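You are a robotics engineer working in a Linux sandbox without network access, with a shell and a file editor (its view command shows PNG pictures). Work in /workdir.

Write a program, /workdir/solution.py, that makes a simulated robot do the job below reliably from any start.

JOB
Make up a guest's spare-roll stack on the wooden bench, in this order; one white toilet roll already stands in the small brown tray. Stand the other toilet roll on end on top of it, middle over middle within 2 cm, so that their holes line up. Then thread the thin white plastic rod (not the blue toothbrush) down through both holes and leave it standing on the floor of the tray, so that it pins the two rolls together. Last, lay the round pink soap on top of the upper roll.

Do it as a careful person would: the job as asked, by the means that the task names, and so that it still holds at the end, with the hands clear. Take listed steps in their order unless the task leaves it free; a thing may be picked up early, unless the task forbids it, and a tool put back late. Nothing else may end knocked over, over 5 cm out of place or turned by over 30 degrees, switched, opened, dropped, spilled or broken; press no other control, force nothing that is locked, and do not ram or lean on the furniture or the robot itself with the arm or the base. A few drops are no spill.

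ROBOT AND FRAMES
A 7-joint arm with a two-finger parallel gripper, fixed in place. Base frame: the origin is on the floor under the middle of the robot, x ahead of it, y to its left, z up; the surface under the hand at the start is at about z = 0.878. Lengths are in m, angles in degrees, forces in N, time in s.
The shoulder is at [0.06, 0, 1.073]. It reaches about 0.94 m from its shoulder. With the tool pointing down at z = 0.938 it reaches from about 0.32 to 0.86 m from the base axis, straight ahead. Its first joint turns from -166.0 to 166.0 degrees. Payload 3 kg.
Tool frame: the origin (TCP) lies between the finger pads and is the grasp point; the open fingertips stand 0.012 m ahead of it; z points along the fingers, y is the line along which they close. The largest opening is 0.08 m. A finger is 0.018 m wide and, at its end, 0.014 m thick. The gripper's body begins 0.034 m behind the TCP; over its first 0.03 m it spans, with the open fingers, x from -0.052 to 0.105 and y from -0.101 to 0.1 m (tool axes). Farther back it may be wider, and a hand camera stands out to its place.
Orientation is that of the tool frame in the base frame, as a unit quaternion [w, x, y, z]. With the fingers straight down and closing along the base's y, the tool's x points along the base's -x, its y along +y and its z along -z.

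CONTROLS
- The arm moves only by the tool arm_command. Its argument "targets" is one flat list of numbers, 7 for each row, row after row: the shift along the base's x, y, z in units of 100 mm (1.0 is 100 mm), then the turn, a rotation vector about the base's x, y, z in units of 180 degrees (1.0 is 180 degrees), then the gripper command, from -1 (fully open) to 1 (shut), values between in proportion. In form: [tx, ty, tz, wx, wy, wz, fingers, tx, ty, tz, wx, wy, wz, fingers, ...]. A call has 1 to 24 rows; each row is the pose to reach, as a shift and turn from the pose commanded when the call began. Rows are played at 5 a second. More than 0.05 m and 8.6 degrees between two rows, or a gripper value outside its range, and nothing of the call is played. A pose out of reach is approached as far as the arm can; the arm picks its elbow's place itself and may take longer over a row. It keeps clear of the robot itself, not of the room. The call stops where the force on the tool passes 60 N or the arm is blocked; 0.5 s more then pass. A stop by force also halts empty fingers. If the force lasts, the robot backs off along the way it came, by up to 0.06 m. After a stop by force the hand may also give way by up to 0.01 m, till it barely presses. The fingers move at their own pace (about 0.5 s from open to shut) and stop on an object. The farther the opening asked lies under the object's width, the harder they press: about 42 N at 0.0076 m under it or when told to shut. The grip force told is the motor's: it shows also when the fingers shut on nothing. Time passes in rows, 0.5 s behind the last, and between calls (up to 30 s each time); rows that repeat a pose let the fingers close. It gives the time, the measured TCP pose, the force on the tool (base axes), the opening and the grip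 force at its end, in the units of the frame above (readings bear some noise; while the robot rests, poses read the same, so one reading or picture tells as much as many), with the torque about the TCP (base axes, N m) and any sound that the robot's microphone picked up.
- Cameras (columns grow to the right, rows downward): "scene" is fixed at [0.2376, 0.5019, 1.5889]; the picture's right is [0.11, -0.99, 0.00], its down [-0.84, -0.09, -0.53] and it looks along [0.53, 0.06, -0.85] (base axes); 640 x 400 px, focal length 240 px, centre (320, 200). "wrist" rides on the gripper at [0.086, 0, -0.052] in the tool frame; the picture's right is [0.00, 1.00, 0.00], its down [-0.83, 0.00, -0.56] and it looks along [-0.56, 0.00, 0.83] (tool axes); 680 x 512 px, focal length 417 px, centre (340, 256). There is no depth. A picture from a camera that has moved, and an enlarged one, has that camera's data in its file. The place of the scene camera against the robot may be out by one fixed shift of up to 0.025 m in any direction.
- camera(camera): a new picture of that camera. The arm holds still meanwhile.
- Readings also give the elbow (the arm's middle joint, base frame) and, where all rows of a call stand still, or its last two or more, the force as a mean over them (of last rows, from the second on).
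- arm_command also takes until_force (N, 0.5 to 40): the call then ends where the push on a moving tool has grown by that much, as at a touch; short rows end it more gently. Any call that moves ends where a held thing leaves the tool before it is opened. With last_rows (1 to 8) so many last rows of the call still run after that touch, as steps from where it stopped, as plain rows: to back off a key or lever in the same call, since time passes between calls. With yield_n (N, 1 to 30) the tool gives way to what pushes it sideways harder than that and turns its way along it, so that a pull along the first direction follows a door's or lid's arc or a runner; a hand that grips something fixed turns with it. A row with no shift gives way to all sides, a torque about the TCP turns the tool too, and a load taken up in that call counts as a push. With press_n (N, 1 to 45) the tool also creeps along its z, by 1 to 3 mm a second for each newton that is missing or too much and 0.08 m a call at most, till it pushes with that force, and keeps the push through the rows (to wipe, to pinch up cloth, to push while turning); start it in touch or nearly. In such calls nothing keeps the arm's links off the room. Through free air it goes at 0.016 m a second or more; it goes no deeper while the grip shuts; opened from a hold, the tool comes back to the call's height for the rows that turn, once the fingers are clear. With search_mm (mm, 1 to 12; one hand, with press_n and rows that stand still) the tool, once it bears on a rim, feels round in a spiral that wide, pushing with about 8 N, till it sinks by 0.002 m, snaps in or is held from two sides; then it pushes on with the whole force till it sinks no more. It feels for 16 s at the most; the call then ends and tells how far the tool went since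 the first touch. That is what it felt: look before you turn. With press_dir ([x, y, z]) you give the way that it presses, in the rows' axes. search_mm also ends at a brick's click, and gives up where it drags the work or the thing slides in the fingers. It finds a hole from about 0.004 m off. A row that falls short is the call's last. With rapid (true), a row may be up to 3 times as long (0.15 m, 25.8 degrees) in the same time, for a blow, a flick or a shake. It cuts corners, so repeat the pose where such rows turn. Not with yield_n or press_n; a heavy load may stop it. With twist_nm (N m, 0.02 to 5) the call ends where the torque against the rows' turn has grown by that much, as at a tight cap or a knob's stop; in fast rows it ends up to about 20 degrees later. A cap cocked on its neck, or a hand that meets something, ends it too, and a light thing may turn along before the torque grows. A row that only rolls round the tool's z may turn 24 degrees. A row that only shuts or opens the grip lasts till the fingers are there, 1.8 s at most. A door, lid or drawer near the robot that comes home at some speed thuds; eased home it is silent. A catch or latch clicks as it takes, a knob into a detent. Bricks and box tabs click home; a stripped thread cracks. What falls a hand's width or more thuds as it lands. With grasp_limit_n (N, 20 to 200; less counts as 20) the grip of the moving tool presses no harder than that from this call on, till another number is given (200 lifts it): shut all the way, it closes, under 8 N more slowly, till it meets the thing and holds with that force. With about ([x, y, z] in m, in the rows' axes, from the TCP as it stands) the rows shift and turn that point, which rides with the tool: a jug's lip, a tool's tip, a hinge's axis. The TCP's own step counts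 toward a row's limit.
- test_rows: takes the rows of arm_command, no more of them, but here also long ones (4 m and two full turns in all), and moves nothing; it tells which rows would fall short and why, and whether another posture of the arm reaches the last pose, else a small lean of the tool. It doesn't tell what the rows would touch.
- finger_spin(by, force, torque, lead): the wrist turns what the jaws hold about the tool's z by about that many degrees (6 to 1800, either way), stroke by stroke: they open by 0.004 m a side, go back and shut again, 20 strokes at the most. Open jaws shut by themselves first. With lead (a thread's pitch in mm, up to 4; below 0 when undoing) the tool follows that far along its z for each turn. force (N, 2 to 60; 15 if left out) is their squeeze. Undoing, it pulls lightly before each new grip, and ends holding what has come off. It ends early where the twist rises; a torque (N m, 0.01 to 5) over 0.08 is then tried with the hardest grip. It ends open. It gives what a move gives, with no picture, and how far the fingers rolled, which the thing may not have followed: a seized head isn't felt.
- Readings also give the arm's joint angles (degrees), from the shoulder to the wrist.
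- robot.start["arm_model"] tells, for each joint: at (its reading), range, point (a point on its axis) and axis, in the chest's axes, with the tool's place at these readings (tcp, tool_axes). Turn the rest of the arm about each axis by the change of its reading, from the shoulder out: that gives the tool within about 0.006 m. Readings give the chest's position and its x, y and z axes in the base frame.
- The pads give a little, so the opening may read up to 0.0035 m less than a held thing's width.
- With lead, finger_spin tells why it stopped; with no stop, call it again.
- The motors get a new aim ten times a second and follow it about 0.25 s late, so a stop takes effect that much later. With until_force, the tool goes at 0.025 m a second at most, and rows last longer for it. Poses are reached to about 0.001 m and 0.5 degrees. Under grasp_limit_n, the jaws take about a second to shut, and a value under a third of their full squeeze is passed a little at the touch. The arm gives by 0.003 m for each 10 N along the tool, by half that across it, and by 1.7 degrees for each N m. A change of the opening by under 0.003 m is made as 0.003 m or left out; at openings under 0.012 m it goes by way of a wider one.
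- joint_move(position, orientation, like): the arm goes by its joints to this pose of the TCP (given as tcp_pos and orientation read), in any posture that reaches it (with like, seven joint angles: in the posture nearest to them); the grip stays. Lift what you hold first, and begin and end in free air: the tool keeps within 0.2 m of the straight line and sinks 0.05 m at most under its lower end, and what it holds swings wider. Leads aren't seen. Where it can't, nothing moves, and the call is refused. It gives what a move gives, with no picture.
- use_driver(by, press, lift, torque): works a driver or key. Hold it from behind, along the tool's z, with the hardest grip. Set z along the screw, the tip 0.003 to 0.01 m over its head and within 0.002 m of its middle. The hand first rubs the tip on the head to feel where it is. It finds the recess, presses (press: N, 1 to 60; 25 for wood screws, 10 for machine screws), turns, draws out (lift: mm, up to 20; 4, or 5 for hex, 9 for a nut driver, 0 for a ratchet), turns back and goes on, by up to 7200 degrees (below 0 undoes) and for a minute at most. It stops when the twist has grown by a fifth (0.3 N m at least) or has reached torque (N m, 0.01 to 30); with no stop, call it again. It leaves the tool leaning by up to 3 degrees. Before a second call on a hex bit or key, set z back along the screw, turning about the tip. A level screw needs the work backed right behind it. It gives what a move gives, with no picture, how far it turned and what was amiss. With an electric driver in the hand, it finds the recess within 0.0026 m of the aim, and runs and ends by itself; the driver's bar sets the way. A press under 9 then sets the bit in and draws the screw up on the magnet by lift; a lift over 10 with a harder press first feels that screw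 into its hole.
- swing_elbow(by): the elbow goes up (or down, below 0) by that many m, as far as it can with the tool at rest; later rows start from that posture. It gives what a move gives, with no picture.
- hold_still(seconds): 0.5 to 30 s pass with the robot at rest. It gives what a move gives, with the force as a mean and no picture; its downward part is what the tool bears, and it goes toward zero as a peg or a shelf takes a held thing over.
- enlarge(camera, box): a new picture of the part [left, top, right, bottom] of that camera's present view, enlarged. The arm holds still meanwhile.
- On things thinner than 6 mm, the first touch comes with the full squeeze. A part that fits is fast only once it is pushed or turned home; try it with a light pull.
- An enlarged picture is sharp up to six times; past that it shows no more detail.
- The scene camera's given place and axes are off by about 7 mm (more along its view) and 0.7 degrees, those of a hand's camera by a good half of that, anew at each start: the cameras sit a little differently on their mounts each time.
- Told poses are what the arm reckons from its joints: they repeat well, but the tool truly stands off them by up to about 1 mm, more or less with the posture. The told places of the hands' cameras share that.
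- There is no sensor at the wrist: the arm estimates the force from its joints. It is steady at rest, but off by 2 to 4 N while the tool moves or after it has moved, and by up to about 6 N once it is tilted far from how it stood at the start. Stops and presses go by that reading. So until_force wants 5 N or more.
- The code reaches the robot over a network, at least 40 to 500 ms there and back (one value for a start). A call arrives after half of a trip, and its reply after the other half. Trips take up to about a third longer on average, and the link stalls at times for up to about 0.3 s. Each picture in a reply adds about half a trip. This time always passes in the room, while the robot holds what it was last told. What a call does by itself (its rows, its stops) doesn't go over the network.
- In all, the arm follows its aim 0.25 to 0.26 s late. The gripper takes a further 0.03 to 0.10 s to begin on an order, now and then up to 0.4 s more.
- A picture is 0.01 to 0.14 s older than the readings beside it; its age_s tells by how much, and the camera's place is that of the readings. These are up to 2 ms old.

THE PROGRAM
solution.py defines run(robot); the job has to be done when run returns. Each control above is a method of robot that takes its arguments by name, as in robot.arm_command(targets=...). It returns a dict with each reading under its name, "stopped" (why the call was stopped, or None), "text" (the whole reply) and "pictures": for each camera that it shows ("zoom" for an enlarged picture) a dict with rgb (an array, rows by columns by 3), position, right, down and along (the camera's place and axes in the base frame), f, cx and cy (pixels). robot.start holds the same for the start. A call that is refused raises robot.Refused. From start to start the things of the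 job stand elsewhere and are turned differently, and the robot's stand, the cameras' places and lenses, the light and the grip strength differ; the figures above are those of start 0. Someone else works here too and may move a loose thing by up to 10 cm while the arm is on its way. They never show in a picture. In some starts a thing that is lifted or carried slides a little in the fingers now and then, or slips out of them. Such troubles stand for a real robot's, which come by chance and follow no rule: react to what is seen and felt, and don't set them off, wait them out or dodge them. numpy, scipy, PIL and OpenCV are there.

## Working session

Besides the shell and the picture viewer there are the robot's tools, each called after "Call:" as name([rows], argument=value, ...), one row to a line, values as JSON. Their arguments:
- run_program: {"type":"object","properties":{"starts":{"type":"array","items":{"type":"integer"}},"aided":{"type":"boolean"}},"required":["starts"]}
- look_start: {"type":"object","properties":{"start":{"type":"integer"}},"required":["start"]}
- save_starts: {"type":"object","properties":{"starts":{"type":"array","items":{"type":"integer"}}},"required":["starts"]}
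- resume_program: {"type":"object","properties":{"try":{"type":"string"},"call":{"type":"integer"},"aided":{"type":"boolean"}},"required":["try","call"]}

Start 0 reads:
time_s: 0.0
tcp_pos: [0.4453, 0.2799, 1.2756]
orientation: [-0.001, 0.0, 1.0, 0.0]
force: [0.0, 0.0, 0.0]
ft_torque: [0.0, 0.0, 0.0]
finger_gap: 0.0799
finger_force: 0.0
joint angles: [33.8, -13.8, 1.9, 103.7, 0.4, 90.2, 35.6]
elbow: [0.062, 0.005, 1.4001]
chest position: [-0.0, -0.0, 1.0729]
chest axes: [[1.0, -0.0001, 0.0], [0.0001, 1.0, 0.0], [0.0, 0.0, 1.0]]
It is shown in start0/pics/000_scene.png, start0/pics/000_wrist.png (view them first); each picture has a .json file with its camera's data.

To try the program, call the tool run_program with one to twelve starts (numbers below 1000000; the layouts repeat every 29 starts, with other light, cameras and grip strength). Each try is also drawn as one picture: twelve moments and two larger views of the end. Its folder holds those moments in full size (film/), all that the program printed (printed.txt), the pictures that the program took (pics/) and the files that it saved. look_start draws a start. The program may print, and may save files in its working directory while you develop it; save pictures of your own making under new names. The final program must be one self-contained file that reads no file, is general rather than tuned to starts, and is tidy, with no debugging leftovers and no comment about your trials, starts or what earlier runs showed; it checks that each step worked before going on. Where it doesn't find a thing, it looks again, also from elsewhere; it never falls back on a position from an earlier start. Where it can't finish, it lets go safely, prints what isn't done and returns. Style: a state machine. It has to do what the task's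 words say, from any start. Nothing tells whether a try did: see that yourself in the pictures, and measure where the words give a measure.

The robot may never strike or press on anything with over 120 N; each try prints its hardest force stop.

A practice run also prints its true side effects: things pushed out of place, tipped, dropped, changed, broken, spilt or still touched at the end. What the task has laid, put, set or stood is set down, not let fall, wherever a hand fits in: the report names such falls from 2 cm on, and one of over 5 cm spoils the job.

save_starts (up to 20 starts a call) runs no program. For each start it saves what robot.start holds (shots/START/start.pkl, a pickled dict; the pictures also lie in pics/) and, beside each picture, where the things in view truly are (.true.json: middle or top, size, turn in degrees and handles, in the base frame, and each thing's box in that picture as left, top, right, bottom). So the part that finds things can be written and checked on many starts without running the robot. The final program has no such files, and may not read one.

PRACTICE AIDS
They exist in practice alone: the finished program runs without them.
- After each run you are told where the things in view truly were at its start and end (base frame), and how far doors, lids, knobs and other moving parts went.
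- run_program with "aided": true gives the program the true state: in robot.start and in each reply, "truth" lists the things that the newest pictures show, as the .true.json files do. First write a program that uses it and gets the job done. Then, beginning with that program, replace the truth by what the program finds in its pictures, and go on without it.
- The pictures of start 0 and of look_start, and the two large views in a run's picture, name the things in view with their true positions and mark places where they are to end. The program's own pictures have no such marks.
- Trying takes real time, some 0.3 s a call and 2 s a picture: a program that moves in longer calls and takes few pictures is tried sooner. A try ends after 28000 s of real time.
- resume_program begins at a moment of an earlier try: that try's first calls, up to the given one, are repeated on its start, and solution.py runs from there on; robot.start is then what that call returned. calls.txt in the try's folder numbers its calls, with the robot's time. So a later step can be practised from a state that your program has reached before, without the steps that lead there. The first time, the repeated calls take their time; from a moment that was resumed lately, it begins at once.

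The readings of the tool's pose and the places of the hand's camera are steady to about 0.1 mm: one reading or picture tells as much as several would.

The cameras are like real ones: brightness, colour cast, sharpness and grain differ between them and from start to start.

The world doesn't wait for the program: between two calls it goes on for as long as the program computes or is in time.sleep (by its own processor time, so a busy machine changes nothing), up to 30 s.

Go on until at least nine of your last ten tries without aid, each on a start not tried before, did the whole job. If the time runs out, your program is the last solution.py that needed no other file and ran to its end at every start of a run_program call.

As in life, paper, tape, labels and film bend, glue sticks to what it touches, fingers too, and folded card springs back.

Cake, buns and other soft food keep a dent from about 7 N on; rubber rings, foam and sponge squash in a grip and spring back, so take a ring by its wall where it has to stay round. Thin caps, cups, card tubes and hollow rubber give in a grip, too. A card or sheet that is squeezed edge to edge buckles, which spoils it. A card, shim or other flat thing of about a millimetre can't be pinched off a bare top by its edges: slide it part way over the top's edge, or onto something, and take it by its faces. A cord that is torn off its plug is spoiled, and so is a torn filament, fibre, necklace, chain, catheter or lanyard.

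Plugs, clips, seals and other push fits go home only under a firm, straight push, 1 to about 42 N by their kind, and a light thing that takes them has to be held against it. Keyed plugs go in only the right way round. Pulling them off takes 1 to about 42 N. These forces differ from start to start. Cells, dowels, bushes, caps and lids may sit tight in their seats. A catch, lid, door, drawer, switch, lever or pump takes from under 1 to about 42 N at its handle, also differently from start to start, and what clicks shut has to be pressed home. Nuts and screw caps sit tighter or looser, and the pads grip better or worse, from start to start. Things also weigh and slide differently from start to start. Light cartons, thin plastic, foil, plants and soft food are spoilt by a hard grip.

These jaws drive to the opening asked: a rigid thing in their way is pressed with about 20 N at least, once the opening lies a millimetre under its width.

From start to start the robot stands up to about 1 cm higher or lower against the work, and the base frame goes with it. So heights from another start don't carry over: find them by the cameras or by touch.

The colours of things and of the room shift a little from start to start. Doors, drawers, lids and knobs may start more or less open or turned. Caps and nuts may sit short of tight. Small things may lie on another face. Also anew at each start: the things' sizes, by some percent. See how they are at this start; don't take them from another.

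```bash
cd /workdir; ls -laR . | head -50; cat start0/pics/*.json; nproc; python3 -c "import cv2, scipy, numpy; print(cv2.__version__, scipy.__version__, numpy.__version__)"; pip list 2>/dev/null | head -50
```

```text
.:
total 16
drwxr-xr-x  4 agent agent 4096 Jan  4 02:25 .
drwxr-xr-x 22 root  root  4096 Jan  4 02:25 ..
drwxr-xr-x  2 agent agent 4096 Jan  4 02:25 pics
drwxr-xr-x  3 agent agent 4096 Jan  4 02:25 start0

./pics:
total 8
drwxr-xr-x 2 agent agent 4096 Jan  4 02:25 .
drwxr-xr-x 4 agent agent 4096 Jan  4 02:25 ..

./start0:
total 12
drwxr-xr-x 3 agent agent 4096 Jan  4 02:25 .
drwxr-xr-x 4 agent agent 4096 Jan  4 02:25 ..
drwxr-xr-x 2 agent agent 4096 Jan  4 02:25 pics

./start0/pics:
total 824
drwxr-xr-x 2 agent agent   4096 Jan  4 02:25 .
drwxr-xr-x 3 agent agent   4096 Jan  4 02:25 ..
-rw-r--r-- 1 agent agent    197 Jan  1  1970 000_scene.json
-rw-r--r-- 1 agent agent 350663 Jan  1  1970 000_scene.png
-rw-r--r-- 1 agent agent    195 Jan  1  1970 000_wrist.json
-rw-r--r-- 1 agent agent 473438 Jan  1  1970 000_wrist.png
{"position": [0.2376, 0.5019, 1.5889], "right": [0.107, -0.9943, 0.0], "down": [-0.8402, -0.0904, -0.5346], "along": [0.5316, 0.0572, -0.8451], "f": 240.1, "cx": 320.0, "cy": 200.0, "age_s": 0.107}{"position": [0.36, 0.2804, 1.3274], "right": [0.0006, 1.0, -0.0001], "down": [0.8273, -0.0004, 0.5617], "along": [0.5617, -0.0004, -0.8273], "f": 417.0, "cx": 340.0, "cy": 256.0, "age_s": 0.037}2
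4.12.0 1.16.1 2.3.5
```

View /workdir/start0/pics/000_scene.png

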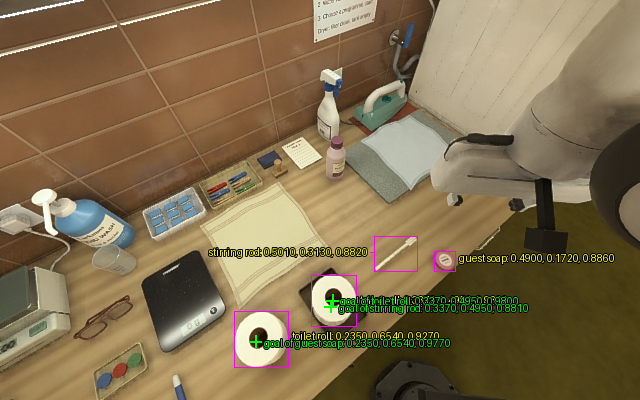

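View /workdir/start0/pics/000_wrist.png

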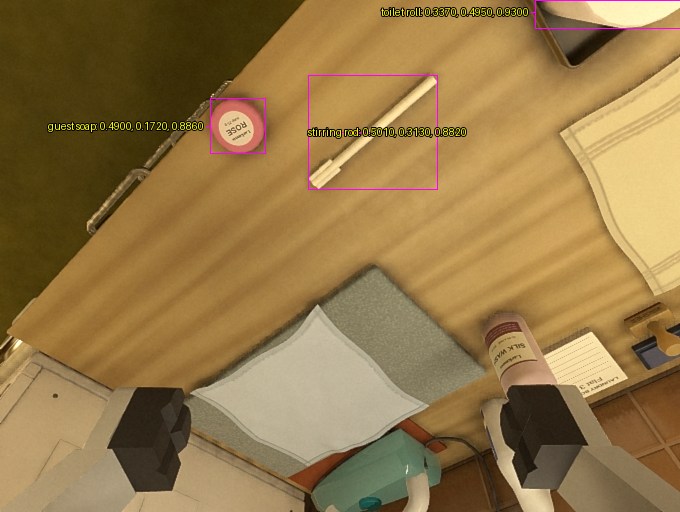

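Call:
save_starts(starts=[0,1,2,3,4,5,6,7,8,9,10,11,12,13,14,15,16,17,18,19])

```text
shots/0: start.pkl, pics/000_scene.true.json, pics/000_wrist.true.json
shots/1: start.pkl, pics/000_scene.true.json, pics/000_wrist.true.json
shots/2: start.pkl, pics/000_scene.true.json, pics/000_wrist.true.json
shots/3: start.pkl, pics/000_scene.true.json, pics/000_wrist.true.json
shots/4: start.pkl, pics/000_scene.true.json, pics/000_wrist.true.json
shots/5: start.pkl, pics/000_scene.true.json, pics/000_wrist.true.json
shots/6: start.pkl, pics/000_scene.true.json, pics/000_wrist.true.json
shots/7: start.pkl, pics/000_scene.true.json, pics/000_wrist.true.json
shots/8: start.pkl, pics/000_scene.true.json, pics/000_wrist.true.json
shots/9: start.pkl, pics/000_scene.true.json, pics/000_wrist.true.json
shots/10: start.pkl, pics/000_scene.true.json, pics/000_wrist.true.json
shots/11: start.pkl, pics/000_scene.true.json, pics/000_wrist.true.json
shots/12: start.pkl, pics/000_scene.true.json, pics/000_wrist.true.json
shots/13: start.pkl, pics/000_scene.true.json, pics/000_wrist.true.json
shots/14: start.pkl, pics/000_scene.true.json, pics/000_wrist.true.json
shots/15: start.pkl, pics/000_scene.true.json, pics/000_wrist.true.json
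shots/16: start.pkl, pics/000_scene.true.json, pics/000_wrist.true.json
shots/17: start.pkl, pics/000_scene.true.json, pics/000_wrist.true.json
shots/18: start.pkl, pics/000_scene.true.json, pics/000_wrist.true.json
shots/19: start.pkl, pics/000_scene.true.json, pics/000_wrist.true.json
```

Call:
save_starts(starts=[20,21,22,23,24,25,26,27,28,29,30,31,32,33,34,35,36,37,38,39])

```text
shots/20: start.pkl, pics/000_scene.true.json, pics/000_wrist.true.json
shots/21: start.pkl, pics/000_scene.true.json, pics/000_wrist.true.json
shots/22: start.pkl, pics/000_scene.true.json, pics/000_wrist.true.json
shots/23: start.pkl, pics/000_scene.true.json, pics/000_wrist.true.json
shots/24: start.pkl, pics/000_scene.true.json, pics/000_wrist.true.json
shots/25: start.pkl, pics/000_scene.true.json, pics/000_wrist.true.json
shots/26: start.pkl, pics/000_scene.true.json, pics/000_wrist.true.json
shots/27: start.pkl, pics/000_scene.true.json, pics/000_wrist.true.json
shots/28: start.pkl, pics/000_scene.true.json, pics/000_wrist.true.json
shots/29: start.pkl, pics/000_scene.true.json, pics/000_wrist.true.json
shots/30: start.pkl, pics/000_scene.true.json, pics/000_wrist.true.json
shots/31: start.pkl, pics/000_scene.true.json, pics/000_wrist.true.json
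shots/32: start.pkl, pics/000_scene.true.json, pics/000_wrist.true.json
shots/33: start.pkl, pics/000_scene.true.json, pics/000_wrist.true.json
shots/34: start.pkl, pics/000_scene.true.json, pics/000_wrist.true.json
shots/35: start.pkl, pics/000_scene.true.json, pics/000_wrist.true.json
shots/36: start.pkl, pics/000_scene.true.json, pics/000_wrist.true.json
shots/37: start.pkl, pics/000_scene.true.json, pics/000_wrist.true.json
shots/38: start.pkl, pics/000_scene.true.json, pics/000_wrist.true.json
shots/39: start.pkl, pics/000_scene.true.json, pics/000_wrist.true.json
```

```bash
cd /workdir; ls shots/0/pics; cat shots/0/pics/*.true.json; python3 -c "
import pickle
d=pickle.load(open('shots/0/start.pkl','rb'))
for k,v in d.items():
    if k=='pictures':
        for c,p in v.items(): print(c,{a:(b if a!='rgb' else b.shape) for a,b in p.items()})
    else: print(k,v)
"; python3 -m pip list 2>/dev/null; python3 --version; free -g
```

```text
000_scene.json
000_scene.png
000_scene.true.json
000_wrist.json
000_wrist.png
000_wrist.true.json
{"time_s": 0.0, "things": [{"name": "toilet roll", "centre": [0.235, 0.654, 0.927], "size": [0.108, 0.105, 0.098], "yaw": -70.0, "tilt": 0, "foot_top_z": [0.878, 0.976], "box": [234, 311, 288, 367]}, {"name": "toilet roll", "centre": [0.337, 0.495, 0.93], "size": [0.108, 0.105, 0.098], "yaw": -138.0, "tilt": 0, "foot_top_z": [0.881, 0.979], "box": [311, 275, 356, 326]}, {"name": "stirring rod", "centre": [0.501, 0.313, 0.882], "size": [0.018, 0.01, 0.17], "yaw": -138.0, "tilt": 90, "foot_top_z": [0.877, 0.887], "box": [374, 236, 417, 271]}, {"name": "tag tray", "top": [0.337, 0.495, 0.881], "size": [0.148, 0.108], "yaw": -138.0}, {"name": "guest soap", "centre": [0.49, 0.172, 0.886], "size": [0.056, 0.056, 0.017], "yaw": -63.0, "tilt": 0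, "foot_top_z": [0.877, 0.895], "box": [434, 251, 455, 271]}]}{"time_s": 0.0, "things": [{"name": "toilet roll", "centre": [0.235, 0.654, 0.927], "size": [0.108, 0.105, 0.098], "yaw": -70.0, "tilt": 0, "foot_top_z": [0.878, 0.976]}, {"name": "toilet roll", "centre": [0.337, 0.495, 0.93], "size": [0.108, 0.105, 0.098], "yaw": -138.0, "tilt": 0, "foot_top_z": [0.881, 0.979], "box": [535, 0, 680, 28]}, {"name": "stirring rod", "centre": [0.501, 0.313, 0.882], "size": [0.018, 0.01, 0.17], "yaw": -138.0, "tilt": 90, "foot_top_z": [0.877, 0.887], "box": [308, 75, 437, 189]}, {"name": "tag tray", "top": [0.337, 0.495, 0.881], "size": [0.148, 0.108], "yaw": -138.0}, {"name": "guest soap", "centre": [0.49, 0.172, 0.886], "size": [0.056, 0.056, 0.017], "yaw": -63.0, "tilt": 0, "foot_top_z": [0.877, 0.895], "box": [210, 98, 265, 153]}]}stopped None
text time_s: 0.0
tcp_pos: [0.4453, 0.2799, 1.2756]
orientation: [-0.001, 0.0, 1.0, 0.0]
force: [0.0, 0.0, 0.0]
ft_torque: [0.0, 0.0, 0.0]
finger_gap: 0.0799
finger_force: 0.0
joint angles: [33.8, -13.8, 1.9, 103.7, 0.4, 90.2, 35.6]
elbow: [0.062, 0.005, 1.4001]
chest position: [-0.0, -0.0, 1.0729]
chest axes: [[1.0, -0.0001, 0.0], [0.0001, 1.0, 0.0], [0.0, 0.0, 1.0]]
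time_s 0.0
tcp_pos [0.4453, 0.2799, 1.2756]
orientation [-0.001, 0.0, 1.0, 0.0]
force [0.0, 0.0, 0.0]
ft_torque [0.0, 0.0, 0.0]
finger_gap 0.0799
finger_force 0.0
joint angles [33.8, -13.8, 1.9, 103.7, 0.4, 90.2, 35.6]
elbow [0.062, 0.005, 1.4001]
chest position [-0.0, -0.0, 1.0729]
chest axes [[1.0, -0.0001, 0.0], [0.0001, 1.0, 0.0], [0.0, 0.0, 1.0]]
scene {'position': array([0.2376, 0.5019, 1.5889]), 'right': array([ 0.107 , -0.9943,  0.    ]), 'down': array([-0.8402, -0.0904, -0.5346]), 'along': array([ 0.5316,  0.0572, -0.8451]), 'f': 240.1, 'cx': 320.0, 'cy': 200.0, 'age_s': 0.107, 'rgb': (400, 640, 3)}
wrist {'position': array([0.36  , 0.2804, 1.3274]), 'right': array([ 6.e-04,  1.e+00, -1.e-04]), 'down': array([ 8.273e-01, -4.000e-04,  5.617e-01]), 'along': array([ 5.617e-01, -4.000e-04, -8.273e-01]), 'f': 417.0, 'cx': 340.0, 'cy': 256.0, 'age_s': 0.037, 'rgb': (512, 680, 3)}
arm_model {'at': [33.81, -13.82, 1.88, 103.71, 0.45, 90.17, 35.64], 'range': [[-164.0, 164.0], [-99.0, 99.0], [-164.0, 164.0], [6.0, 174.0], [-164.0, 164.0], [-33.0, 179.0], [-209.0, 119.0]], 'point': [[0.06, 0.0, 0.0], [0.06, 0.0, 0.0], [-0.0027, -0.042, 0.3069], [0.0623, 0.0048, 0.3265], [0.3739, 0.229, 0.4097], [0.3739, 0.229, 0.4097], [0.4453, 0.2802, 0.3026]], 'axis': [[0.0, 0.0, 1.0], [-0.5564, 0.8309, 0.0], [-0.1984, -0.1329, 0.9711], [-0.5826, 0.8127, -0.0078], [0.8127, 0.5826, 0.0018], [-0.5826, 0.8128, 0.0], [-0.0009, -0.0007, -1.0]], 'slides': [False, False, False, False, False, False, False], 'tcp': [0.4452, 0.2801, 0.2026], 'tool_axes': [[-1.0, 0.0001, 0.0009], [0.0001, 1.0, -0.0007], [-0.0009, -0.0007, -1.0]]}
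Python 3.13.15
               total        used        free      shared  buff/cache   available
Mem:               3           0           3           0           0           3
Swap:              0           0           0
```

```bash
cd /workdir; cat > tools_list.py <<'E'
import json,pickle,numpy as np
for s in range(40):
    t=json.load(open(f'shots/{s}/pics/000_scene.true.json'))['things']
    d=pickle.load(open(f'shots/{s}/start.pkl','rb'))
    print(s,'tcp',d['tcp_pos'],'cam',d['pictures']['scene']['position'],d['pictures']['scene']['along'],d['pictures']['scene']['f'],d['pictures']['wrist']['f'])
    for x in t:
        c=x.get('centre',x.get('top'))
        print('    ',x['name'],c,'r=%.2f a=%.0f'%(np.hypot(c[0]-.06,c[1]),np.degrees(np.arctan2(c[1],c[0]-.06))),x['size'],x['yaw'],x.get('tilt'),x.get('foot_top_z'), '' if 'box' in x or 'top' in x else 'NOBOX')
E
python3 tools_list.py
```

```text
0 tcp [0.4453, 0.2799, 1.2756] cam [0.2376 0.5019 1.5889] [ 0.5316  0.0572 -0.8451] 240.1 417.0
     toilet roll [0.235, 0.654, 0.927] r=0.68 a=75 [0.108, 0.105, 0.098] -70.0 0 [0.878, 0.976] 
     toilet roll [0.337, 0.495, 0.93] r=0.57 a=61 [0.108, 0.105, 0.098] -138.0 0 [0.881, 0.979] 
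     stirring rod [0.501, 0.313, 0.882] r=0.54 a=35 [0.018, 0.01, 0.17] -138.0 90 [0.877, 0.887] 
     tag tray [0.337, 0.495, 0.881] r=0.57 a=61 [0.148, 0.108] -138.0 None None 
     guest soap [0.49, 0.172, 0.886] r=0.46 a=22 [0.056, 0.056, 0.017] -63.0 0 [0.877, 0.895] 
1 tcp [-0.071, 0.4042, 1.2761] cam [0.2152 0.6439 1.5888] [-0.1451 -0.1829 -0.9724] 214.5 417.0
     toilet roll [0.189, 0.738, 0.931] r=0.75 a=80 [0.108, 0.105, 0.098] -160.0 0 [0.882, 0.98] 
     toilet roll [0.33, 0.553, 0.935] r=0.62 a=64 [0.108, 0.105, 0.098] -141.0 0 [0.886, 0.984] 
     stirring rod [0.485, 0.363, 0.887] r=0.56 a=41 [0.018, 0.01, 0.17] -141.0 90 [0.882, 0.892] 
     guest soap [0.61, 0.295, 0.89] r=0.62 a=28 [0.051, 0.051, 0.016] 42.0 0 [0.882, 0.897] 
2 tcp [0.2137, 0.3614, 1.2574] cam [0.4037 0.4991 1.5792] [ 0.1098 -0.0271 -0.9936] 225.4 417.0
     toilet roll [0.162, 0.68, 0.922] r=0.69 a=81 [0.108, 0.105, 0.098] -35.0 0 [0.873, 0.971] 
     toilet roll [0.319, 0.518, 0.926] r=0.58 a=63 [0.108, 0.105, 0.098] -135.0 0 [0.877, 0.975] 
     stirring rod [0.491, 0.343, 0.878] r=0.55 a=39 [0.018, 0.01, 0.17] -135.0 90 [0.873, 0.883] 
     tag tray [0.319, 0.518, 0.877] r=0.58 a=63 [0.148, 0.108] -135.0 None None 
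     guest soap [0.344, 0.371, 0.881] r=0.47 a=53 [0.051, 0.051, 0.016] -175.0 0 [0.873, 0.888] 
     tag tray [0.319, 0.518, 0.884] r=0.58 a=63 [0.16, 0.12, 0.022] -135.0 0 [0.873, 0.895] 
3 tcp [0.0095, 0.4855, 1.2242] cam [0.388  0.5027 1.5919] [-0.361   0.081  -0.9291] 267.3 417.0
     toilet roll [0.184, 0.8, 0.932] r=0.81 a=81 [0.108, 0.105, 0.098] 33.0 0 [0.883, 0.981] 
     toilet roll [0.311, 0.566, 0.936] r=0.62 a=66 [0.108, 0.105, 0.098] -137.0 0 [0.887, 0.985] 
     stirring rod [0.477, 0.385, 0.888] r=0.57 a=43 [0.018, 0.01, 0.17] -137.0 90 [0.883, 0.893] 
     tag tray [0.311, 0.566, 0.887] r=0.62 a=66 [0.148, 0.108] -137.0 None None 
     guest soap [0.397, 0.338, 0.891] r=0.48 a=45 [0.05, 0.05, 0.015] 63.0 0 [0.883, 0.899] 
4 tcp [0.4159, 0.1482, 1.2064] cam [0.4021 0.4972 1.5944] [ 0.065  -0.0829 -0.9944] 237.6 417.0
     toilet roll [0.274, 0.729, 0.937] r=0.76 a=74 [0.108, 0.105, 0.098] -52.0 0 [0.888, 0.986] 
     toilet roll [0.398, 0.525, 0.941] r=0.62 a=57 [0.108, 0.105, 0.098] -140.0 0 [0.892, 0.99] 
     stirring rod [0.557, 0.338, 0.893] r=0.60 a=34 [0.018, 0.01, 0.17] -140.0 90 [0.888, 0.898] 
     tag tray [0.398, 0.525, 0.892] r=0.62 a=57 [0.148, 0.108] -140.0 None None 
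     guest soap [0.551, 0.241, 0.896] r=0.55 a=26 [0.056, 0.056, 0.017] 141.0 0 [0.888, 0.905] 
5 tcp [0.4053, 0.2665, 1.2991] cam [0.2332 0.6382 1.594 ] [ 0.3965 -0.3558 -0.8463] 286.9 417.0
     toilet roll [0.317, 0.673, 0.932] r=0.72 a=69 [0.108, 0.105, 0.098] 30.0 0 [0.883, 0.981] 
     toilet roll [0.416, 0.525, 0.936] r=0.63 a=56 [0.108, 0.105, 0.098] -141.0 0 [0.887, 0.985] 
     stirring rod [0.569, 0.333, 0.888] r=0.61 a=33 [0.018, 0.01, 0.17] -141.0 90 [0.883, 0.893] 
     guest soap [0.647, 0.435, 0.89] r=0.73 a=37 [0.05, 0.05, 0.015] 131.0 0 [0.883, 0.898] 
6 tcp [0.3416, 0.2373, 1.2888] cam [0.228  0.4942 1.5874] [ 0.2411 -0.175  -0.9546] 223.1 417.0
     toilet roll [0.142, 0.714, 0.929] r=0.72 a=83 [0.108, 0.105, 0.098] -79.0 0 [0.88, 0.978] 
     toilet roll [0.321, 0.573, 0.933] r=0.63 a=66 [0.108, 0.105, 0.098] -132.0 0 [0.884, 0.982] 
     stirring rod [0.504, 0.41, 0.885] r=0.60 a=43 [0.018, 0.01, 0.17] -132.0 90 [0.88, 0.89] 
     tag tray [0.321, 0.573, 0.884] r=0.63 a=66 [0.148, 0.108] -132.0 None None 
     guest soap [0.566, 0.478, 0.887] r=0.70 a=43 [0.05, 0.05, 0.015] -10.0 0 [0.88, 0.895] 
7 tcp [0.4071, 0.2815, 1.1992] cam [0.2304 0.6442 1.5874] [ 0.3146 -0.1741 -0.9331] 214.5 417.0
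     toilet roll [0.092, 0.77, 0.928] r=0.77 a=88 [0.108, 0.105, 0.098] 136.0 0 [0.879, 0.977] 
     toilet roll [0.288, 0.546, 0.932] r=0.59 a=67 [0.108, 0.105, 0.098] -137.0 0 [0.883, 0.981] 
     stirring rod [0.454, 0.366, 0.884] r=0.54 a=43 [0.018, 0.01, 0.17] -137.0 90 [0.879, 0.889] 
     tag tray [0.288, 0.546, 0.883] r=0.59 a=67 [0.148, 0.108] -137.0 None None 
     guest soap [0.491, 0.237, 0.886] r=0.49 a=29 [0.049, 0.049, 0.015] 146.0 0 [0.879, 0.894] 
     tag tray [0.288, 0.546, 0.89] r=0.59 a=67 [0.16, 0.12, 0.022] -137.0 0 [0.879, 0.901] 
8 tcp [0.0428, 0.5189, 1.2179] cam [ 0.4179 -0.6236  1.6095] [ 0.5411  0.7967 -0.2694] 256.7 417.0
     toilet roll [0.177, 0.649, 0.928] r=0.66 a=80 [0.108, 0.105, 0.098] 59.0 0 [0.879, 0.977] 
     toilet roll [0.387, 0.506, 0.932] r=0.60 a=57 [0.108, 0.105, 0.098] -139.0 0 [0.883, 0.981] 
     stirring rod [0.546, 0.32, 0.884] r=0.58 a=33 [0.018, 0.01, 0.17] -139.0 90 [0.879, 0.889] 
     guest soap [0.662, 0.375, 0.887] r=0.71 a=32 [0.05, 0.05, 0.015] -28.0 0 [0.879, 0.894] 
9 tcp [0.1302, 0.3984, 1.2093] cam [0.3927 0.5014 1.5961] [-0.2187  0.0418 -0.9749] 319.6 417.0
     toilet roll [0.219, 0.728, 0.938] r=0.75 a=78 [0.108, 0.105, 0.098] 41.0 0 [0.889, 0.987] 
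     toilet roll [0.356, 0.529, 0.942] r=0.61 a=61 [0.108, 0.105, 0.098] -136.0 0 [0.893, 0.991] 
     stirring rod [0.526, 0.353, 0.894] r=0.58 a=37 [0.018, 0.01, 0.17] -136.0 90 [0.889, 0.899] 
     tag tray [0.356, 0.529, 0.893] r=0.61 a=61 [0.148, 0.108] -136.0 None None 
     guest soap [0.519, 0.484, 0.897] r=0.67 a=47 [0.052, 0.052, 0.016] -123.0 0 [0.889, 0.905] 
     tag tray [0.356, 0.529, 0.9] r=0.61 a=61 [0.16, 0.12, 0.022] -136.0 0 [0.889, 0.911] 
10 tcp [-0.0991, 0.4143, 1.2393] cam [0.3836 0.4971 1.6006] [-0.4921 -0.088  -0.8661] 214.5 417.0
     toilet roll [0.121, 0.634, 0.939] r=0.64 a=85 [0.108, 0.105, 0.098] 109.0 0 [0.89, 0.988] 
     toilet roll [0.27, 0.576, 0.943] r=0.61 a=70 [0.108, 0.105, 0.098] -129.0 0 [0.894, 0.992] 
     stirring rod [0.46, 0.421, 0.895] r=0.58 a=46 [0.018, 0.01, 0.17] -129.0 90 [0.89, 0.9] 
     tag tray [0.27, 0.576, 0.894] r=0.61 a=70 [0.148, 0.108] -129.0 None None 
     guest soap [0.505, 0.493, 0.898] r=0.66 a=48 [0.051, 0.051, 0.016] 101.0 0 [0.89, 0.906] 
11 tcp [-0.0661, 0.4166, 1.2358] cam [0.3856 0.6423 1.5874] [-0.4349 -0.23   -0.8706] 233.4 417.0
     toilet roll [0.094, 0.796, 0.926] r=0.80 a=88 [0.108, 0.105, 0.098] -144.0 0 [0.877, 0.975] 
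     toilet roll [0.321, 0.626, 0.93] r=0.68 a=67 [0.108, 0.105, 0.098] -135.0 0 [0.881, 0.979] 
     stirring rod [0.494, 0.453, 0.882] r=0.63 a=46 [0.018, 0.01, 0.17] -135.0 90 [0.877, 0.887] 
     tag tray [0.321, 0.626, 0.881] r=0.68 a=67 [0.148, 0.108] -135.0 None None 
     guest soap [0.506, 0.608, 0.885] r=0.75 a=54 [0.056, 0.056, 0.017] -108.0 0 [0.877, 0.894] 
12 tcp [0.4042, 0.2987, 1.2202] cam [0.4049 0.6405 1.5825] [ 0.1474 -0.2842 -0.9474] 214.5 417.0
     toilet roll [0.112, 0.716, 0.923] r=0.72 a=86 [0.108, 0.105, 0.098] -71.0 0 [0.874, 0.972] 
     toilet roll [0.37, 0.555, 0.927] r=0.64 a=61 [0.108, 0.105, 0.098] -135.0 0 [0.878, 0.976] 
     stirring rod [0.544, 0.382, 0.879] r=0.62 a=38 [0.018, 0.01, 0.17] -135.0 90 [0.874, 0.884] 
     tag tray [0.37, 0.555, 0.878] r=0.64 a=61 [0.148, 0.108] -135.0 None None 
     guest soap [0.665, 0.304, 0.883] r=0.68 a=27 [0.055, 0.055, 0.017] 165.0 0 [0.874, 0.891] 
     tag tray [0.37, 0.555, 0.885] r=0.64 a=61 [0.16, 0.12, 0.022] -135.0 0 [0.874, 0.896] 
13 tcp [-0.0666, 0.4049, 1.2674] cam [0.3917 0.6324 1.591 ] [-0.2505 -0.5302 -0.81  ] 259.2 417.0
     toilet roll [0.127, 0.693, 0.927] r=0.70 a=84 [0.108, 0.105, 0.098] 122.0 0 [0.878, 0.976] 
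     toilet roll [0.338, 0.526, 0.931] r=0.59 a=62 [0.108, 0.105, 0.098] -140.0 0 [0.882, 0.98] 
     stirring rod [0.495, 0.338, 0.883] r=0.55 a=38 [0.018, 0.01, 0.17] -140.0 90 [0.878, 0.888] 
     tag tray [0.338, 0.526, 0.882] r=0.59 a=62 [0.148, 0.108] -140.0 None None 
     guest soap [0.485, 0.229, 0.886] r=0.48 a=28 [0.049, 0.049, 0.015] -115.0 0 [0.878, 0.893] 
14 tcp [0.3293, 0.3648, 1.2225] cam [0.059  0.6414 1.5811] [ 0.2725 -0.2594 -0.9265] 262.3 417.0
     toilet roll [0.077, 0.774, 0.921] r=0.77 a=89 [0.108, 0.105, 0.098] -51.0 0 [0.872, 0.97] 
     toilet roll [0.278, 0.575, 0.925] r=0.61 a=69 [0.108, 0.105, 0.098] -132.0 0 [0.876, 0.974] 
     stirring rod [0.461, 0.412, 0.877] r=0.57 a=46 [0.018, 0.01, 0.17] -132.0 90 [0.872, 0.882] 
     guest soap [0.376, 0.393, 0.88] r=0.50 a=51 [0.052, 0.052, 0.016] 178.0 0 [0.872, 0.888] 
     tag tray [0.278, 0.575, 0.883] r=0.61 a=69 [0.16, 0.12, 0.022] -132.0 0 [0.872, 0.894] 
15 tcp [0.419, 0.2447, 1.1923] cam [0.2214 0.6381 1.5906] [ 0.0416 -0.3594 -0.9323] 269.2 417.0
     toilet roll [0.157, 0.725, 0.931] r=0.73 a=82 [0.108, 0.105, 0.098] -41.0 0 [0.882, 0.98] 
     toilet roll [0.241, 0.603, 0.935] r=0.63 a=73 [0.108, 0.105, 0.098] -131.0 0 [0.886, 0.984] 
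     stirring rod [0.427, 0.443, 0.887] r=0.58 a=50 [0.018, 0.01, 0.17] -131.0 90 [0.882, 0.892] 
     tag tray [0.241, 0.603, 0.886] r=0.63 a=73 [0.148, 0.108] -131.0 None None 
     guest soap [0.54, 0.372, 0.89] r=0.61 a=38 [0.053, 0.053, 0.016] 142.0 0 [0.882, 0.898] 
16 tcp [0.4574, 0.0882, 1.2941] cam [ 0.2101 -0.4716  1.6086] [-0.2965  0.859  -0.4174] 276.8 417.0
     toilet roll [0.169, 0.62, 0.932] r=0.63 a=80 [0.108, 0.105, 0.098] 80.0 0 [0.883, 0.981] 
     toilet roll [0.352, 0.515, 0.936] r=0.59 a=60 [0.108, 0.105, 0.098] -136.0 0 [0.887, 0.985] 
     stirring rod [0.521, 0.337, 0.888] r=0.57 a=36 [0.018, 0.01, 0.17] -136.0 90 [0.883, 0.893] 
     guest soap [0.572, 0.424, 0.89] r=0.66 a=40 [0.048, 0.048, 0.015] -123.0 0 [0.883, 0.898] 
17 tcp [0.1068, 0.4117, 1.2719] cam [0.3945 0.6439 1.5859] [-0.1639 -0.1847 -0.969 ] 214.5 417.0
     toilet roll [0.024, 0.714, 0.928] r=0.71 a=93 [0.108, 0.105, 0.098] -126.0 0 [0.879, 0.977] 
     toilet roll [0.263, 0.624, 0.932] r=0.66 a=72 [0.108, 0.105, 0.098] -130.0 0 [0.883, 0.981] 
     stirring rod [0.452, 0.467, 0.884] r=0.61 a=50 [0.018, 0.01, 0.17] -130.0 90 [0.879, 0.889] 
     tag tray [0.263, 0.624, 0.882] r=0.66 a=72 [0.148, 0.108] -130.0 None None 
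     guest soap [0.477, 0.377, 0.887] r=0.56 a=42 [0.052, 0.052, 0.016] -42.0 0 [0.879, 0.895] 
18 tcp [0.4968, 0.1946, 1.2105] cam [0.3989 0.4953 1.5797] [-0.0341 -0.1441 -0.989 ] 252.9 417.0
     toilet roll [0.178, 0.661, 0.922] r=0.67 a=80 [0.108, 0.105, 0.098] -155.0 0 [0.873, 0.971] 
     toilet roll [0.379, 0.503, 0.926] r=0.60 a=58 [0.108, 0.105, 0.098] -140.0 0 [0.877, 0.975] 
     stirring rod [0.535, 0.314, 0.878] r=0.57 a=33 [0.018, 0.01, 0.17] -140.0 90 [0.873, 0.883] 
     tag tray [0.379, 0.503, 0.877] r=0.60 a=58 [0.148, 0.108] -140.0 None None 
     guest soap [0.41, 0.3, 0.881] r=0.46 a=41 [0.049, 0.049, 0.015] 116.0 0 [0.873, 0.888] 
19 tcp [0.3537, 0.426, 1.281] cam [0.3914 0.6381 1.5853] [-0.2593 -0.3608 -0.8959] 304.5 417.0
     toilet roll [0.257, 0.615, 0.925] r=0.65 a=72 [0.108, 0.105, 0.098] -150.0 0 [0.876, 0.974] 
     toilet roll [0.415, 0.556, 0.929] r=0.66 a=57 [0.108, 0.105, 0.098] -141.0 0 [0.88, 0.978] 
     stirring rod [0.57, 0.366, 0.881] r=0.63 a=36 [0.018, 0.01, 0.17] -141.0 90 [0.876, 0.886] 
     tag tray [0.415, 0.556, 0.879] r=0.66 a=57 [0.148, 0.108] -141.0 None None 
     guest soap [0.639, 0.399, 0.883] r=0.70 a=35 [0.05, 0.05, 0.015] 120.0 0 [0.876, 0.891] 
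     tag tray [0.415, 0.556, 0.887] r=0.66 a=57 [0.16, 0.12, 0.022] -141.0 0 [0.876, 0.898] 
20 tcp [-0.1519, 0.4608, 1.2409] cam [0.2127 0.6361 1.5957] [-0.2211 -0.418  -0.8811] 318.8 417.0
     toilet roll [0.069, 0.661, 0.935] r=0.66 a=89 [0.108, 0.105, 0.098] -7.0 0 [0.886, 0.984] 
     toilet roll [0.23, 0.581, 0.938] r=0.61 a=74 [0.108, 0.105, 0.098] -128.0 0 [0.889, 0.987] 
     stirring rod [0.423, 0.43, 0.89] r=0.56 a=50 [0.018, 0.01, 0.17] -128.0 90 [0.885, 0.895] 
     tag tray [0.23, 0.581, 0.889] r=0.61 a=74 [0.148, 0.108] -128.0 None None 
     guest soap [0.536, 0.351, 0.893] r=0.59 a=36 [0.051, 0.051, 0.016] 179.0 0 [0.885, 0.901] 
21 tcp [0.3648, 0.2791, 1.2117] cam [0.3907 0.5015 1.5867] [-0.2799  0.046  -0.9589] 241.3 417.0
     toilet roll [0.235, 0.745, 0.928] r=0.77 a=77 [0.108, 0.105, 0.098] 41.0 0 [0.879, 0.977] 
     toilet roll [0.349, 0.593, 0.932] r=0.66 a=64 [0.108, 0.105, 0.098] -136.0 0 [0.883, 0.981] 
     stirring rod [0.518, 0.416, 0.884] r=0.62 a=42 [0.018, 0.01, 0.17] -136.0 90 [0.879, 0.889] 
     tag tray [0.349, 0.593, 0.883] r=0.66 a=64 [0.148, 0.108] -136.0 None None 
     guest soap [0.4, 0.417, 0.886] r=0.54 a=51 [0.048, 0.048, 0.015] 10.0 0 [0.879, 0.894] 
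22 tcp [0.0383, 0.4703, 1.1867] cam [0.3944 0.6318 1.5891] [-0.1689 -0.5503 -0.8177] 240.1 417.0
     toilet roll [0.184, 0.671, 0.926] r=0.68 a=80 [0.108, 0.105, 0.098] -140.0 0 [0.877, 0.975] 
     toilet roll [0.349, 0.601, 0.93] r=0.67 a=64 [0.108, 0.105, 0.098] -137.0 0 [0.881, 0.979] 
     stirring rod [0.517, 0.423, 0.882] r=0.62 a=43 [0.018, 0.01, 0.17] -137.0 90 [0.877, 0.887] 
     tag tray [0.349, 0.601, 0.881] r=0.67 a=64 [0.148, 0.108] -137.0 None None 
     guest soap [0.54, 0.565, 0.885] r=0.74 a=50 [0.051, 0.051, 0.016] 33.0 0 [0.877, 0.892] 
23 tcp [0.0779, 0.4224, 1.1965] cam [0.2123 0.6365 1.5842] [-0.2326 -0.4086 -0.8826] 239.0 417.0
     toilet roll [0.156, 0.706, 0.923] r=0.71 a=82 [0.108, 0.105, 0.098] 138.0 0 [0.874, 0.972] 
     toilet roll [0.363, 0.557, 0.927] r=0.63 a=61 [0.108, 0.105, 0.098] -139.0 0 [0.878, 0.976] 
     stirring rod [0.524, 0.372, 0.879] r=0.59 a=39 [0.018, 0.01, 0.17] -139.0 90 [0.874, 0.884] 
     guest soap [0.681, 0.321, 0.883] r=0.70 a=27 [0.056, 0.056, 0.017] 133.0 0 [0.874, 0.891] 
     tag tray [0.363, 0.557, 0.885] r=0.63 a=61 [0.16, 0.12, 0.022] -139.0 0 [0.874, 0.896] 
24 tcp [0.4953, 0.0484, 1.2251] cam [0.4001 0.6328 1.5939] [ 0.003  -0.5162 -0.8565] 216.1 417.0
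     toilet roll [0.252, 0.751, 0.932] r=0.78 a=76 [0.108, 0.105, 0.098] -172.0 0 [0.883, 0.981] 
     toilet roll [0.428, 0.527, 0.936] r=0.64 a=55 [0.108, 0.105, 0.098] -141.0 0 [0.887, 0.985] 
     stirring rod [0.581, 0.335, 0.888] r=0.62 a=33 [0.018, 0.01, 0.17] -141.0 90 [0.883, 0.893] 
     tag tray [0.428, 0.527, 0.887] r=0.64 a=55 [0.148, 0.108] -141.0 None None 
     guest soap [0.677, 0.362, 0.89] r=0.72 a=30 [0.049, 0.049, 0.015] 43.0 0 [0.883, 0.898] 
25 tcp [0.1591, 0.4582, 1.2718] cam [0.391  0.498  1.5843] [-0.2692 -0.0621 -0.9611] 244.3 417.0
     toilet roll [0.152, 0.706, 0.926] r=0.71 a=83 [0.108, 0.105, 0.098] 152.0 0 [0.877, 0.975] 
     toilet roll [0.314, 0.5, 0.93] r=0.56 a=63 [0.108, 0.105, 0.098] -134.0 0 [0.881, 0.979] 
     stirring rod [0.491, 0.33, 0.882] r=0.54 a=37 [0.018, 0.01, 0.17] -134.0 90 [0.877, 0.887] 
     tag tray [0.314, 0.5, 0.881] r=0.56 a=63 [0.148, 0.108] -134.0 None None 
     guest soap [0.457, 0.474, 0.885] r=0.62 a=50 [0.055, 0.055, 0.017] 126.0 0 [0.877, 0.894] 
     tag tray [0.314, 0.5, 0.888] r=0.56 a=63 [0.16, 0.12, 0.022] -134.0 0 [0.877, 0.899] 
26 tcp [-0.1055, 0.474, 1.1905] cam [0.2132 0.6403 1.587 ] [-0.2049 -0.2934 -0.9338] 286.7 417.0
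     toilet roll [0.198, 0.657, 0.928] r=0.67 a=78 [0.108, 0.105, 0.098] 48.0 0 [0.879, 0.977] 
     toilet roll [0.28, 0.535, 0.931] r=0.58 a=68 [0.108, 0.105, 0.098] -130.0 0 [0.882, 0.98] 
     stirring rod [0.467, 0.377, 0.883] r=0.55 a=43 [0.018, 0.01, 0.17] -130.0 90 [0.878, 0.888] 
     tag tray [0.28, 0.535, 0.882] r=0.58 a=68 [0.148, 0.108] -130.0 None None 
     guest soap [0.445, 0.494, 0.887] r=0.63 a=52 [0.054, 0.054, 0.017] -88.0 0 [0.878, 0.895] 
27 tcp [0.4281, 0.2046, 1.2796] cam [0.3945 0.6348 1.5889] [-0.1661 -0.4565 -0.8741] 239.8 417.0
     toilet roll [0.157, 0.79, 0.928] r=0.80 a=83 [0.108, 0.105, 0.098] 82.0 0 [0.879, 0.977] 
     toilet roll [0.365, 0.58, 0.931] r=0.66 a=62 [0.108, 0.105, 0.098] -138.0 0 [0.882, 0.98] 
     stirring rod [0.528, 0.397, 0.883] r=0.61 a=40 [0.018, 0.01, 0.17] -138.0 90 [0.878, 0.888] 
     tag tray [0.365, 0.58, 0.882] r=0.66 a=62 [0.148, 0.108] -138.0 None None 
     guest soap [0.554, 0.516, 0.886] r=0.71 a=46 [0.05, 0.05, 0.015] -4.0 0 [0.878, 0.894] 
28 tcp [0.2242, 0.3678, 1.2235] cam [0.3884 0.6442 1.5965] [-0.3485 -0.1732 -0.9212] 325.7 417.0
     toilet roll [0.104, 0.732, 0.937] r=0.73 a=87 [0.108, 0.105, 0.098] -98.0 0 [0.888, 0.986] 
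     toilet roll [0.275, 0.58, 0.941] r=0.62 a=70 [0.108, 0.105, 0.098] -135.0 0 [0.892, 0.99] 
     stirring rod [0.448, 0.406, 0.893] r=0.56 a=46 [0.018, 0.01, 0.17] -135.0 90 [0.888, 0.898] 
     tag tray [0.275, 0.58, 0.891] r=0.62 a=70 [0.148, 0.108] -135.0 None None 
     guest soap [0.302, 0.456, 0.896] r=0.52 a=62 [0.056, 0.056, 0.017] -36.0 0 [0.888, 0.905] 
     tag tray [0.275, 0.58, 0.899] r=0.62 a=70 [0.16, 0.12, 0.022] -135.0 0 [0.888, 0.91] 
29 tcp [0.4331, 0.1766, 1.2137] cam [0.3835 0.4973 1.5883] [-0.4977 -0.0804 -0.8636] 225.9 417.0
     toilet roll [0.235, 0.654, 0.927] r=0.68 a=75 [0.108, 0.105, 0.098] -70.0 0 [0.878, 0.976] 
     toilet roll [0.337, 0.495, 0.93] r=0.57 a=61 [0.108, 0.105, 0.098] -138.0 0 [0.881, 0.979] 
     stirring rod [0.501, 0.313, 0.882] r=0.54 a=35 [0.018, 0.01, 0.17] -138.0 90 [0.877, 0.887] 
     tag tray [0.337, 0.495, 0.881] r=0.57 a=61 [0.148, 0.108] -138.0 None None 
     guest soap [0.49, 0.172, 0.886] r=0.46 a=22 [0.056, 0.056, 0.017] -63.0 0 [0.877, 0.895] 
30 tcp [0.3635, 0.3202, 1.2817] cam [0.3936 0.6409 1.5897] [-0.1905 -0.2719 -0.9433] 270.7 417.0
     toilet roll [0.189, 0.738, 0.931] r=0.75 a=80 [0.108, 0.105, 0.098] -160.0 0 [0.882, 0.98] 
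     toilet roll [0.33, 0.553, 0.935] r=0.62 a=64 [0.108, 0.105, 0.098] -141.0 0 [0.886, 0.984] 
     stirring rod [0.485, 0.363, 0.887] r=0.56 a=41 [0.018, 0.01, 0.17] -141.0 90 [0.882, 0.892] 
     tag tray [0.33, 0.553, 0.885] r=0.62 a=64 [0.148, 0.108] -141.0 None None 
     guest soap [0.61, 0.295, 0.89] r=0.62 a=28 [0.051, 0.051, 0.016] 42.0 0 [0.882, 0.897] 
31 tcp [-0.1239, 0.4689, 1.2723] cam [0.3828 0.4959 1.5841] [-0.5214 -0.1232 -0.8444] 220.7 417.0
     toilet roll [0.162, 0.681, 0.922] r=0.69 a=81 [0.108, 0.105, 0.098] -35.0 0 [0.873, 0.971] 
     toilet roll [0.319, 0.518, 0.926] r=0.58 a=63 [0.108, 0.105, 0.098] -135.0 0 [0.877, 0.975] 
     stirring rod [0.491, 0.343, 0.878] r=0.55 a=39 [0.018, 0.01, 0.17] -135.0 90 [0.873, 0.883] 
     tag tray [0.319, 0.518, 0.877] r=0.58 a=63 [0.148, 0.108] -135.0 None None 
     guest soap [0.344, 0.371, 0.881] r=0.47 a=53 [0.051, 0.051, 0.016] -175.0 0 [0.873, 0.888] 
32 tcp [0.256, 0.3449, 1.2605] cam [0.4032 0.507  1.5904] [ 0.0967  0.2092 -0.9731] 214.5 417.0
     toilet roll [0.184, 0.8, 0.932] r=0.81 a=81 [0.108, 0.105, 0.098] 33.0 0 [0.883, 0.981] 
     toilet roll [0.311, 0.566, 0.936] r=0.62 a=66 [0.108, 0.105, 0.098] -137.0 0 [0.887, 0.985] 
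     stirring rod [0.477, 0.385, 0.888] r=0.57 a=43 [0.018, 0.01, 0.17] -137.0 90 [0.883, 0.893] 
     tag tray [0.311, 0.566, 0.887] r=0.62 a=66 [0.148, 0.108] -137.0 None None 
     guest soap [0.397, 0.338, 0.891] r=0.48 a=45 [0.05, 0.05, 0.015] 63.0 0 [0.883, 0.899] 
     tag tray [0.311, 0.566, 0.894] r=0.62 a=66 [0.16, 0.12, 0.022] -137.0 0 [0.883, 0.905] 
33 tcp [0.0929, 0.4019, 1.301] cam [0.2171 0.6422 1.5952] [-0.0881 -0.2346 -0.9681] 223.7 417.0
     toilet roll [0.274, 0.729, 0.937] r=0.76 a=74 [0.108, 0.105, 0.098] -52.0 0 [0.888, 0.986] 
     toilet roll [0.398, 0.526, 0.941] r=0.63 a=57 [0.108, 0.105, 0.098] -140.0 0 [0.892, 0.99] 
     stirring rod [0.557, 0.338, 0.893] r=0.60 a=34 [0.018, 0.01, 0.17] -140.0 90 [0.888, 0.898] 
     guest soap [0.551, 0.241, 0.896] r=0.55 a=26 [0.056, 0.056, 0.017] 141.0 0 [0.888, 0.905] 
34 tcp [0.2468, 0.4505, 1.2355] cam [0.221  0.6417 1.59  ] [ 0.0304 -0.2509 -0.9675] 284.3 417.0
     toilet roll [0.317, 0.673, 0.932] r=0.72 a=69 [0.108, 0.105, 0.098] 30.0 0 [0.883, 0.981] 
     toilet roll [0.416, 0.525, 0.936] r=0.63 a=56 [0.108, 0.105, 0.098] -141.0 0 [0.887, 0.985] 
     stirring rod [0.569, 0.333, 0.888] r=0.61 a=33 [0.018, 0.01, 0.17] -141.0 90 [0.883, 0.893] 
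     guest soap [0.647, 0.435, 0.89] r=0.73 a=37 [0.05, 0.05, 0.015] 131.0 0 [0.883, 0.898] 
     tag tray [0.416, 0.525, 0.894] r=0.63 a=56 [0.16, 0.12, 0.022] -141.0 0 [0.883, 0.905] 
35 tcp [0.3583, 0.1049, 1.2936] cam [0.3947 0.6318 1.5919] [-0.1589 -0.5485 -0.8209] 214.5 417.0
     toilet roll [0.142, 0.714, 0.929] r=0.72 a=83 [0.108, 0.105, 0.098] -79.0 0 [0.88, 0.978] 
     toilet roll [0.321, 0.573, 0.933] r=0.63 a=66 [0.108, 0.105, 0.098] -132.0 0 [0.884, 0.982] 
     stirring rod [0.504, 0.41, 0.885] r=0.60 a=43 [0.018, 0.01, 0.17] -132.0 90 [0.88, 0.89] 
     tag tray [0.321, 0.573, 0.884] r=0.63 a=66 [0.148, 0.108] -132.0 None None 
     guest soap [0.566, 0.478, 0.887] r=0.70 a=43 [0.05, 0.05, 0.015] -10.0 0 [0.88, 0.895] 
36 tcp [-0.1223, 0.5144, 1.2499] cam [0.207  0.6423 1.5889] [-0.393  -0.2328 -0.8896] 278.4 417.0
     toilet roll [0.092, 0.77, 0.928] r=0.77 a=88 [0.108, 0.105, 0.098] 136.0 0 [0.879, 0.977] 
     toilet roll [0.288, 0.546, 0.932] r=0.59 a=67 [0.108, 0.105, 0.098] -137.0 0 [0.883, 0.981] 
     stirring rod [0.454, 0.366, 0.884] r=0.54 a=43 [0.018, 0.01, 0.17] -137.0 90 [0.879, 0.889] 
     tag tray [0.288, 0.546, 0.883] r=0.59 a=67 [0.148, 0.108] -137.0 None None 
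     guest soap [0.491, 0.237, 0.886] r=0.49 a=29 [0.049, 0.049, 0.015] 146.0 0 [0.879, 0.894] 
37 tcp [0.3712, 0.0986, 1.2486] cam [0.2242 0.6331 1.5903] [ 0.1276 -0.5099 -0.8507] 220.6 417.0
     toilet roll [0.178, 0.649, 0.928] r=0.66 a=80 [0.108, 0.105, 0.098] 59.0 0 [0.879, 0.977] 
     toilet roll [0.387, 0.506, 0.932] r=0.60 a=57 [0.108, 0.105, 0.098] -139.0 0 [0.883, 0.981] 
     stirring rod [0.546, 0.32, 0.884] r=0.58 a=33 [0.018, 0.01, 0.17] -139.0 90 [0.879, 0.889] 
     guest soap [0.662, 0.375, 0.887] r=0.71 a=32 [0.05, 0.05, 0.015] -28.0 0 [0.879, 0.894] 
38 tcp [0.3272, 0.2767, 1.1975] cam [0.3884 0.6401 1.599 ] [-0.3475 -0.298  -0.8891] 248.2 417.0
     toilet roll [0.22, 0.728, 0.938] r=0.75 a=78 [0.108, 0.105, 0.098] 41.0 0 [0.889, 0.987] 
     toilet roll [0.356, 0.529, 0.942] r=0.61 a=61 [0.108, 0.105, 0.098] -136.0 0 [0.893, 0.991] 
     stirring rod [0.527, 0.353, 0.894] r=0.59 a=37 [0.018, 0.01, 0.17] -136.0 90 [0.889, 0.899] 
     tag tray [0.356, 0.529, 0.893] r=0.61 a=61 [0.148, 0.108] -136.0 None None 
     guest soap [0.519, 0.484, 0.897] r=0.67 a=47 [0.052, 0.052, 0.016] -123.0 0 [0.889, 0.905] 
     tag tray [0.356, 0.529, 0.9] r=0.61 a=61 [0.16, 0.12, 0.022] -136.0 0 [0.889, 0.911] 
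39 tcp [0.162, 0.5112, 1.2124] cam [0.3912 0.6282 1.6059] [-0.2675 -0.6556 -0.7061] 214.5 417.0
     toilet roll [0.121, 0.634, 0.939] r=0.64 a=85 [0.108, 0.105, 0.098] 109.0 0 [0.89, 0.988] 
     toilet roll [0.27, 0.576, 0.943] r=0.61 a=70 [0.108, 0.105, 0.098] -129.0 0 [0.894, 0.992] 
     stirring rod [0.46, 0.421, 0.895] r=0.58 a=46 [0.018, 0.01, 0.17] -129.0 90 [0.89, 0.9] 
     tag tray [0.27, 0.576, 0.894] r=0.61 a=70 [0.148, 0.108] -129.0 None None 
     guest soap [0.505, 0.493, 0.898] r=0.66 a=48 [0.051, 0.051, 0.016] 101.0 0 [0.89, 0.906] 
     tag tray [0.27, 0.576, 0.901] r=0.61 a=70 [0.16, 0.12, 0.022] -129.0 0 [0.89, 0.912] 
```

```bash
cd /workdir; mkdir -p v; cat > mont.py <<'E'
import sys,cv2,numpy as np
def mont(files,out,cols=3,scale=1.0):
    ims=[cv2.imread(f) if isinstance(f,str) else f for f in files]
    ims=[cv2.resize(i,None,fx=scale,fy=scale,interpolation=cv2.INTER_AREA if scale<1 else cv2.INTER_CUBIC) for i in ims]
    h=max(i.shape[0] for i in ims);w=max(i.shape[1] for i in ims)
    rows=(len(ims)+cols-1)//cols
    M=np.zeros((rows*h,cols*w,3),np.uint8)
    for k,i in enumerate(ims):
        M[k//cols*h:k//cols*h+i.shape[0],k%cols*w:k%cols*w+i.shape[1]]=i
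    cv2.imwrite(out,M)
if __name__=='__main__':
    mont(sys.argv[4:],sys.argv[1],int(sys.argv[2]),float(sys.argv[3]))
E
python3 mont.py v/a.png 3 1 shots/{1..9}/pics/000_scene.png
```

```text
(no output)
```

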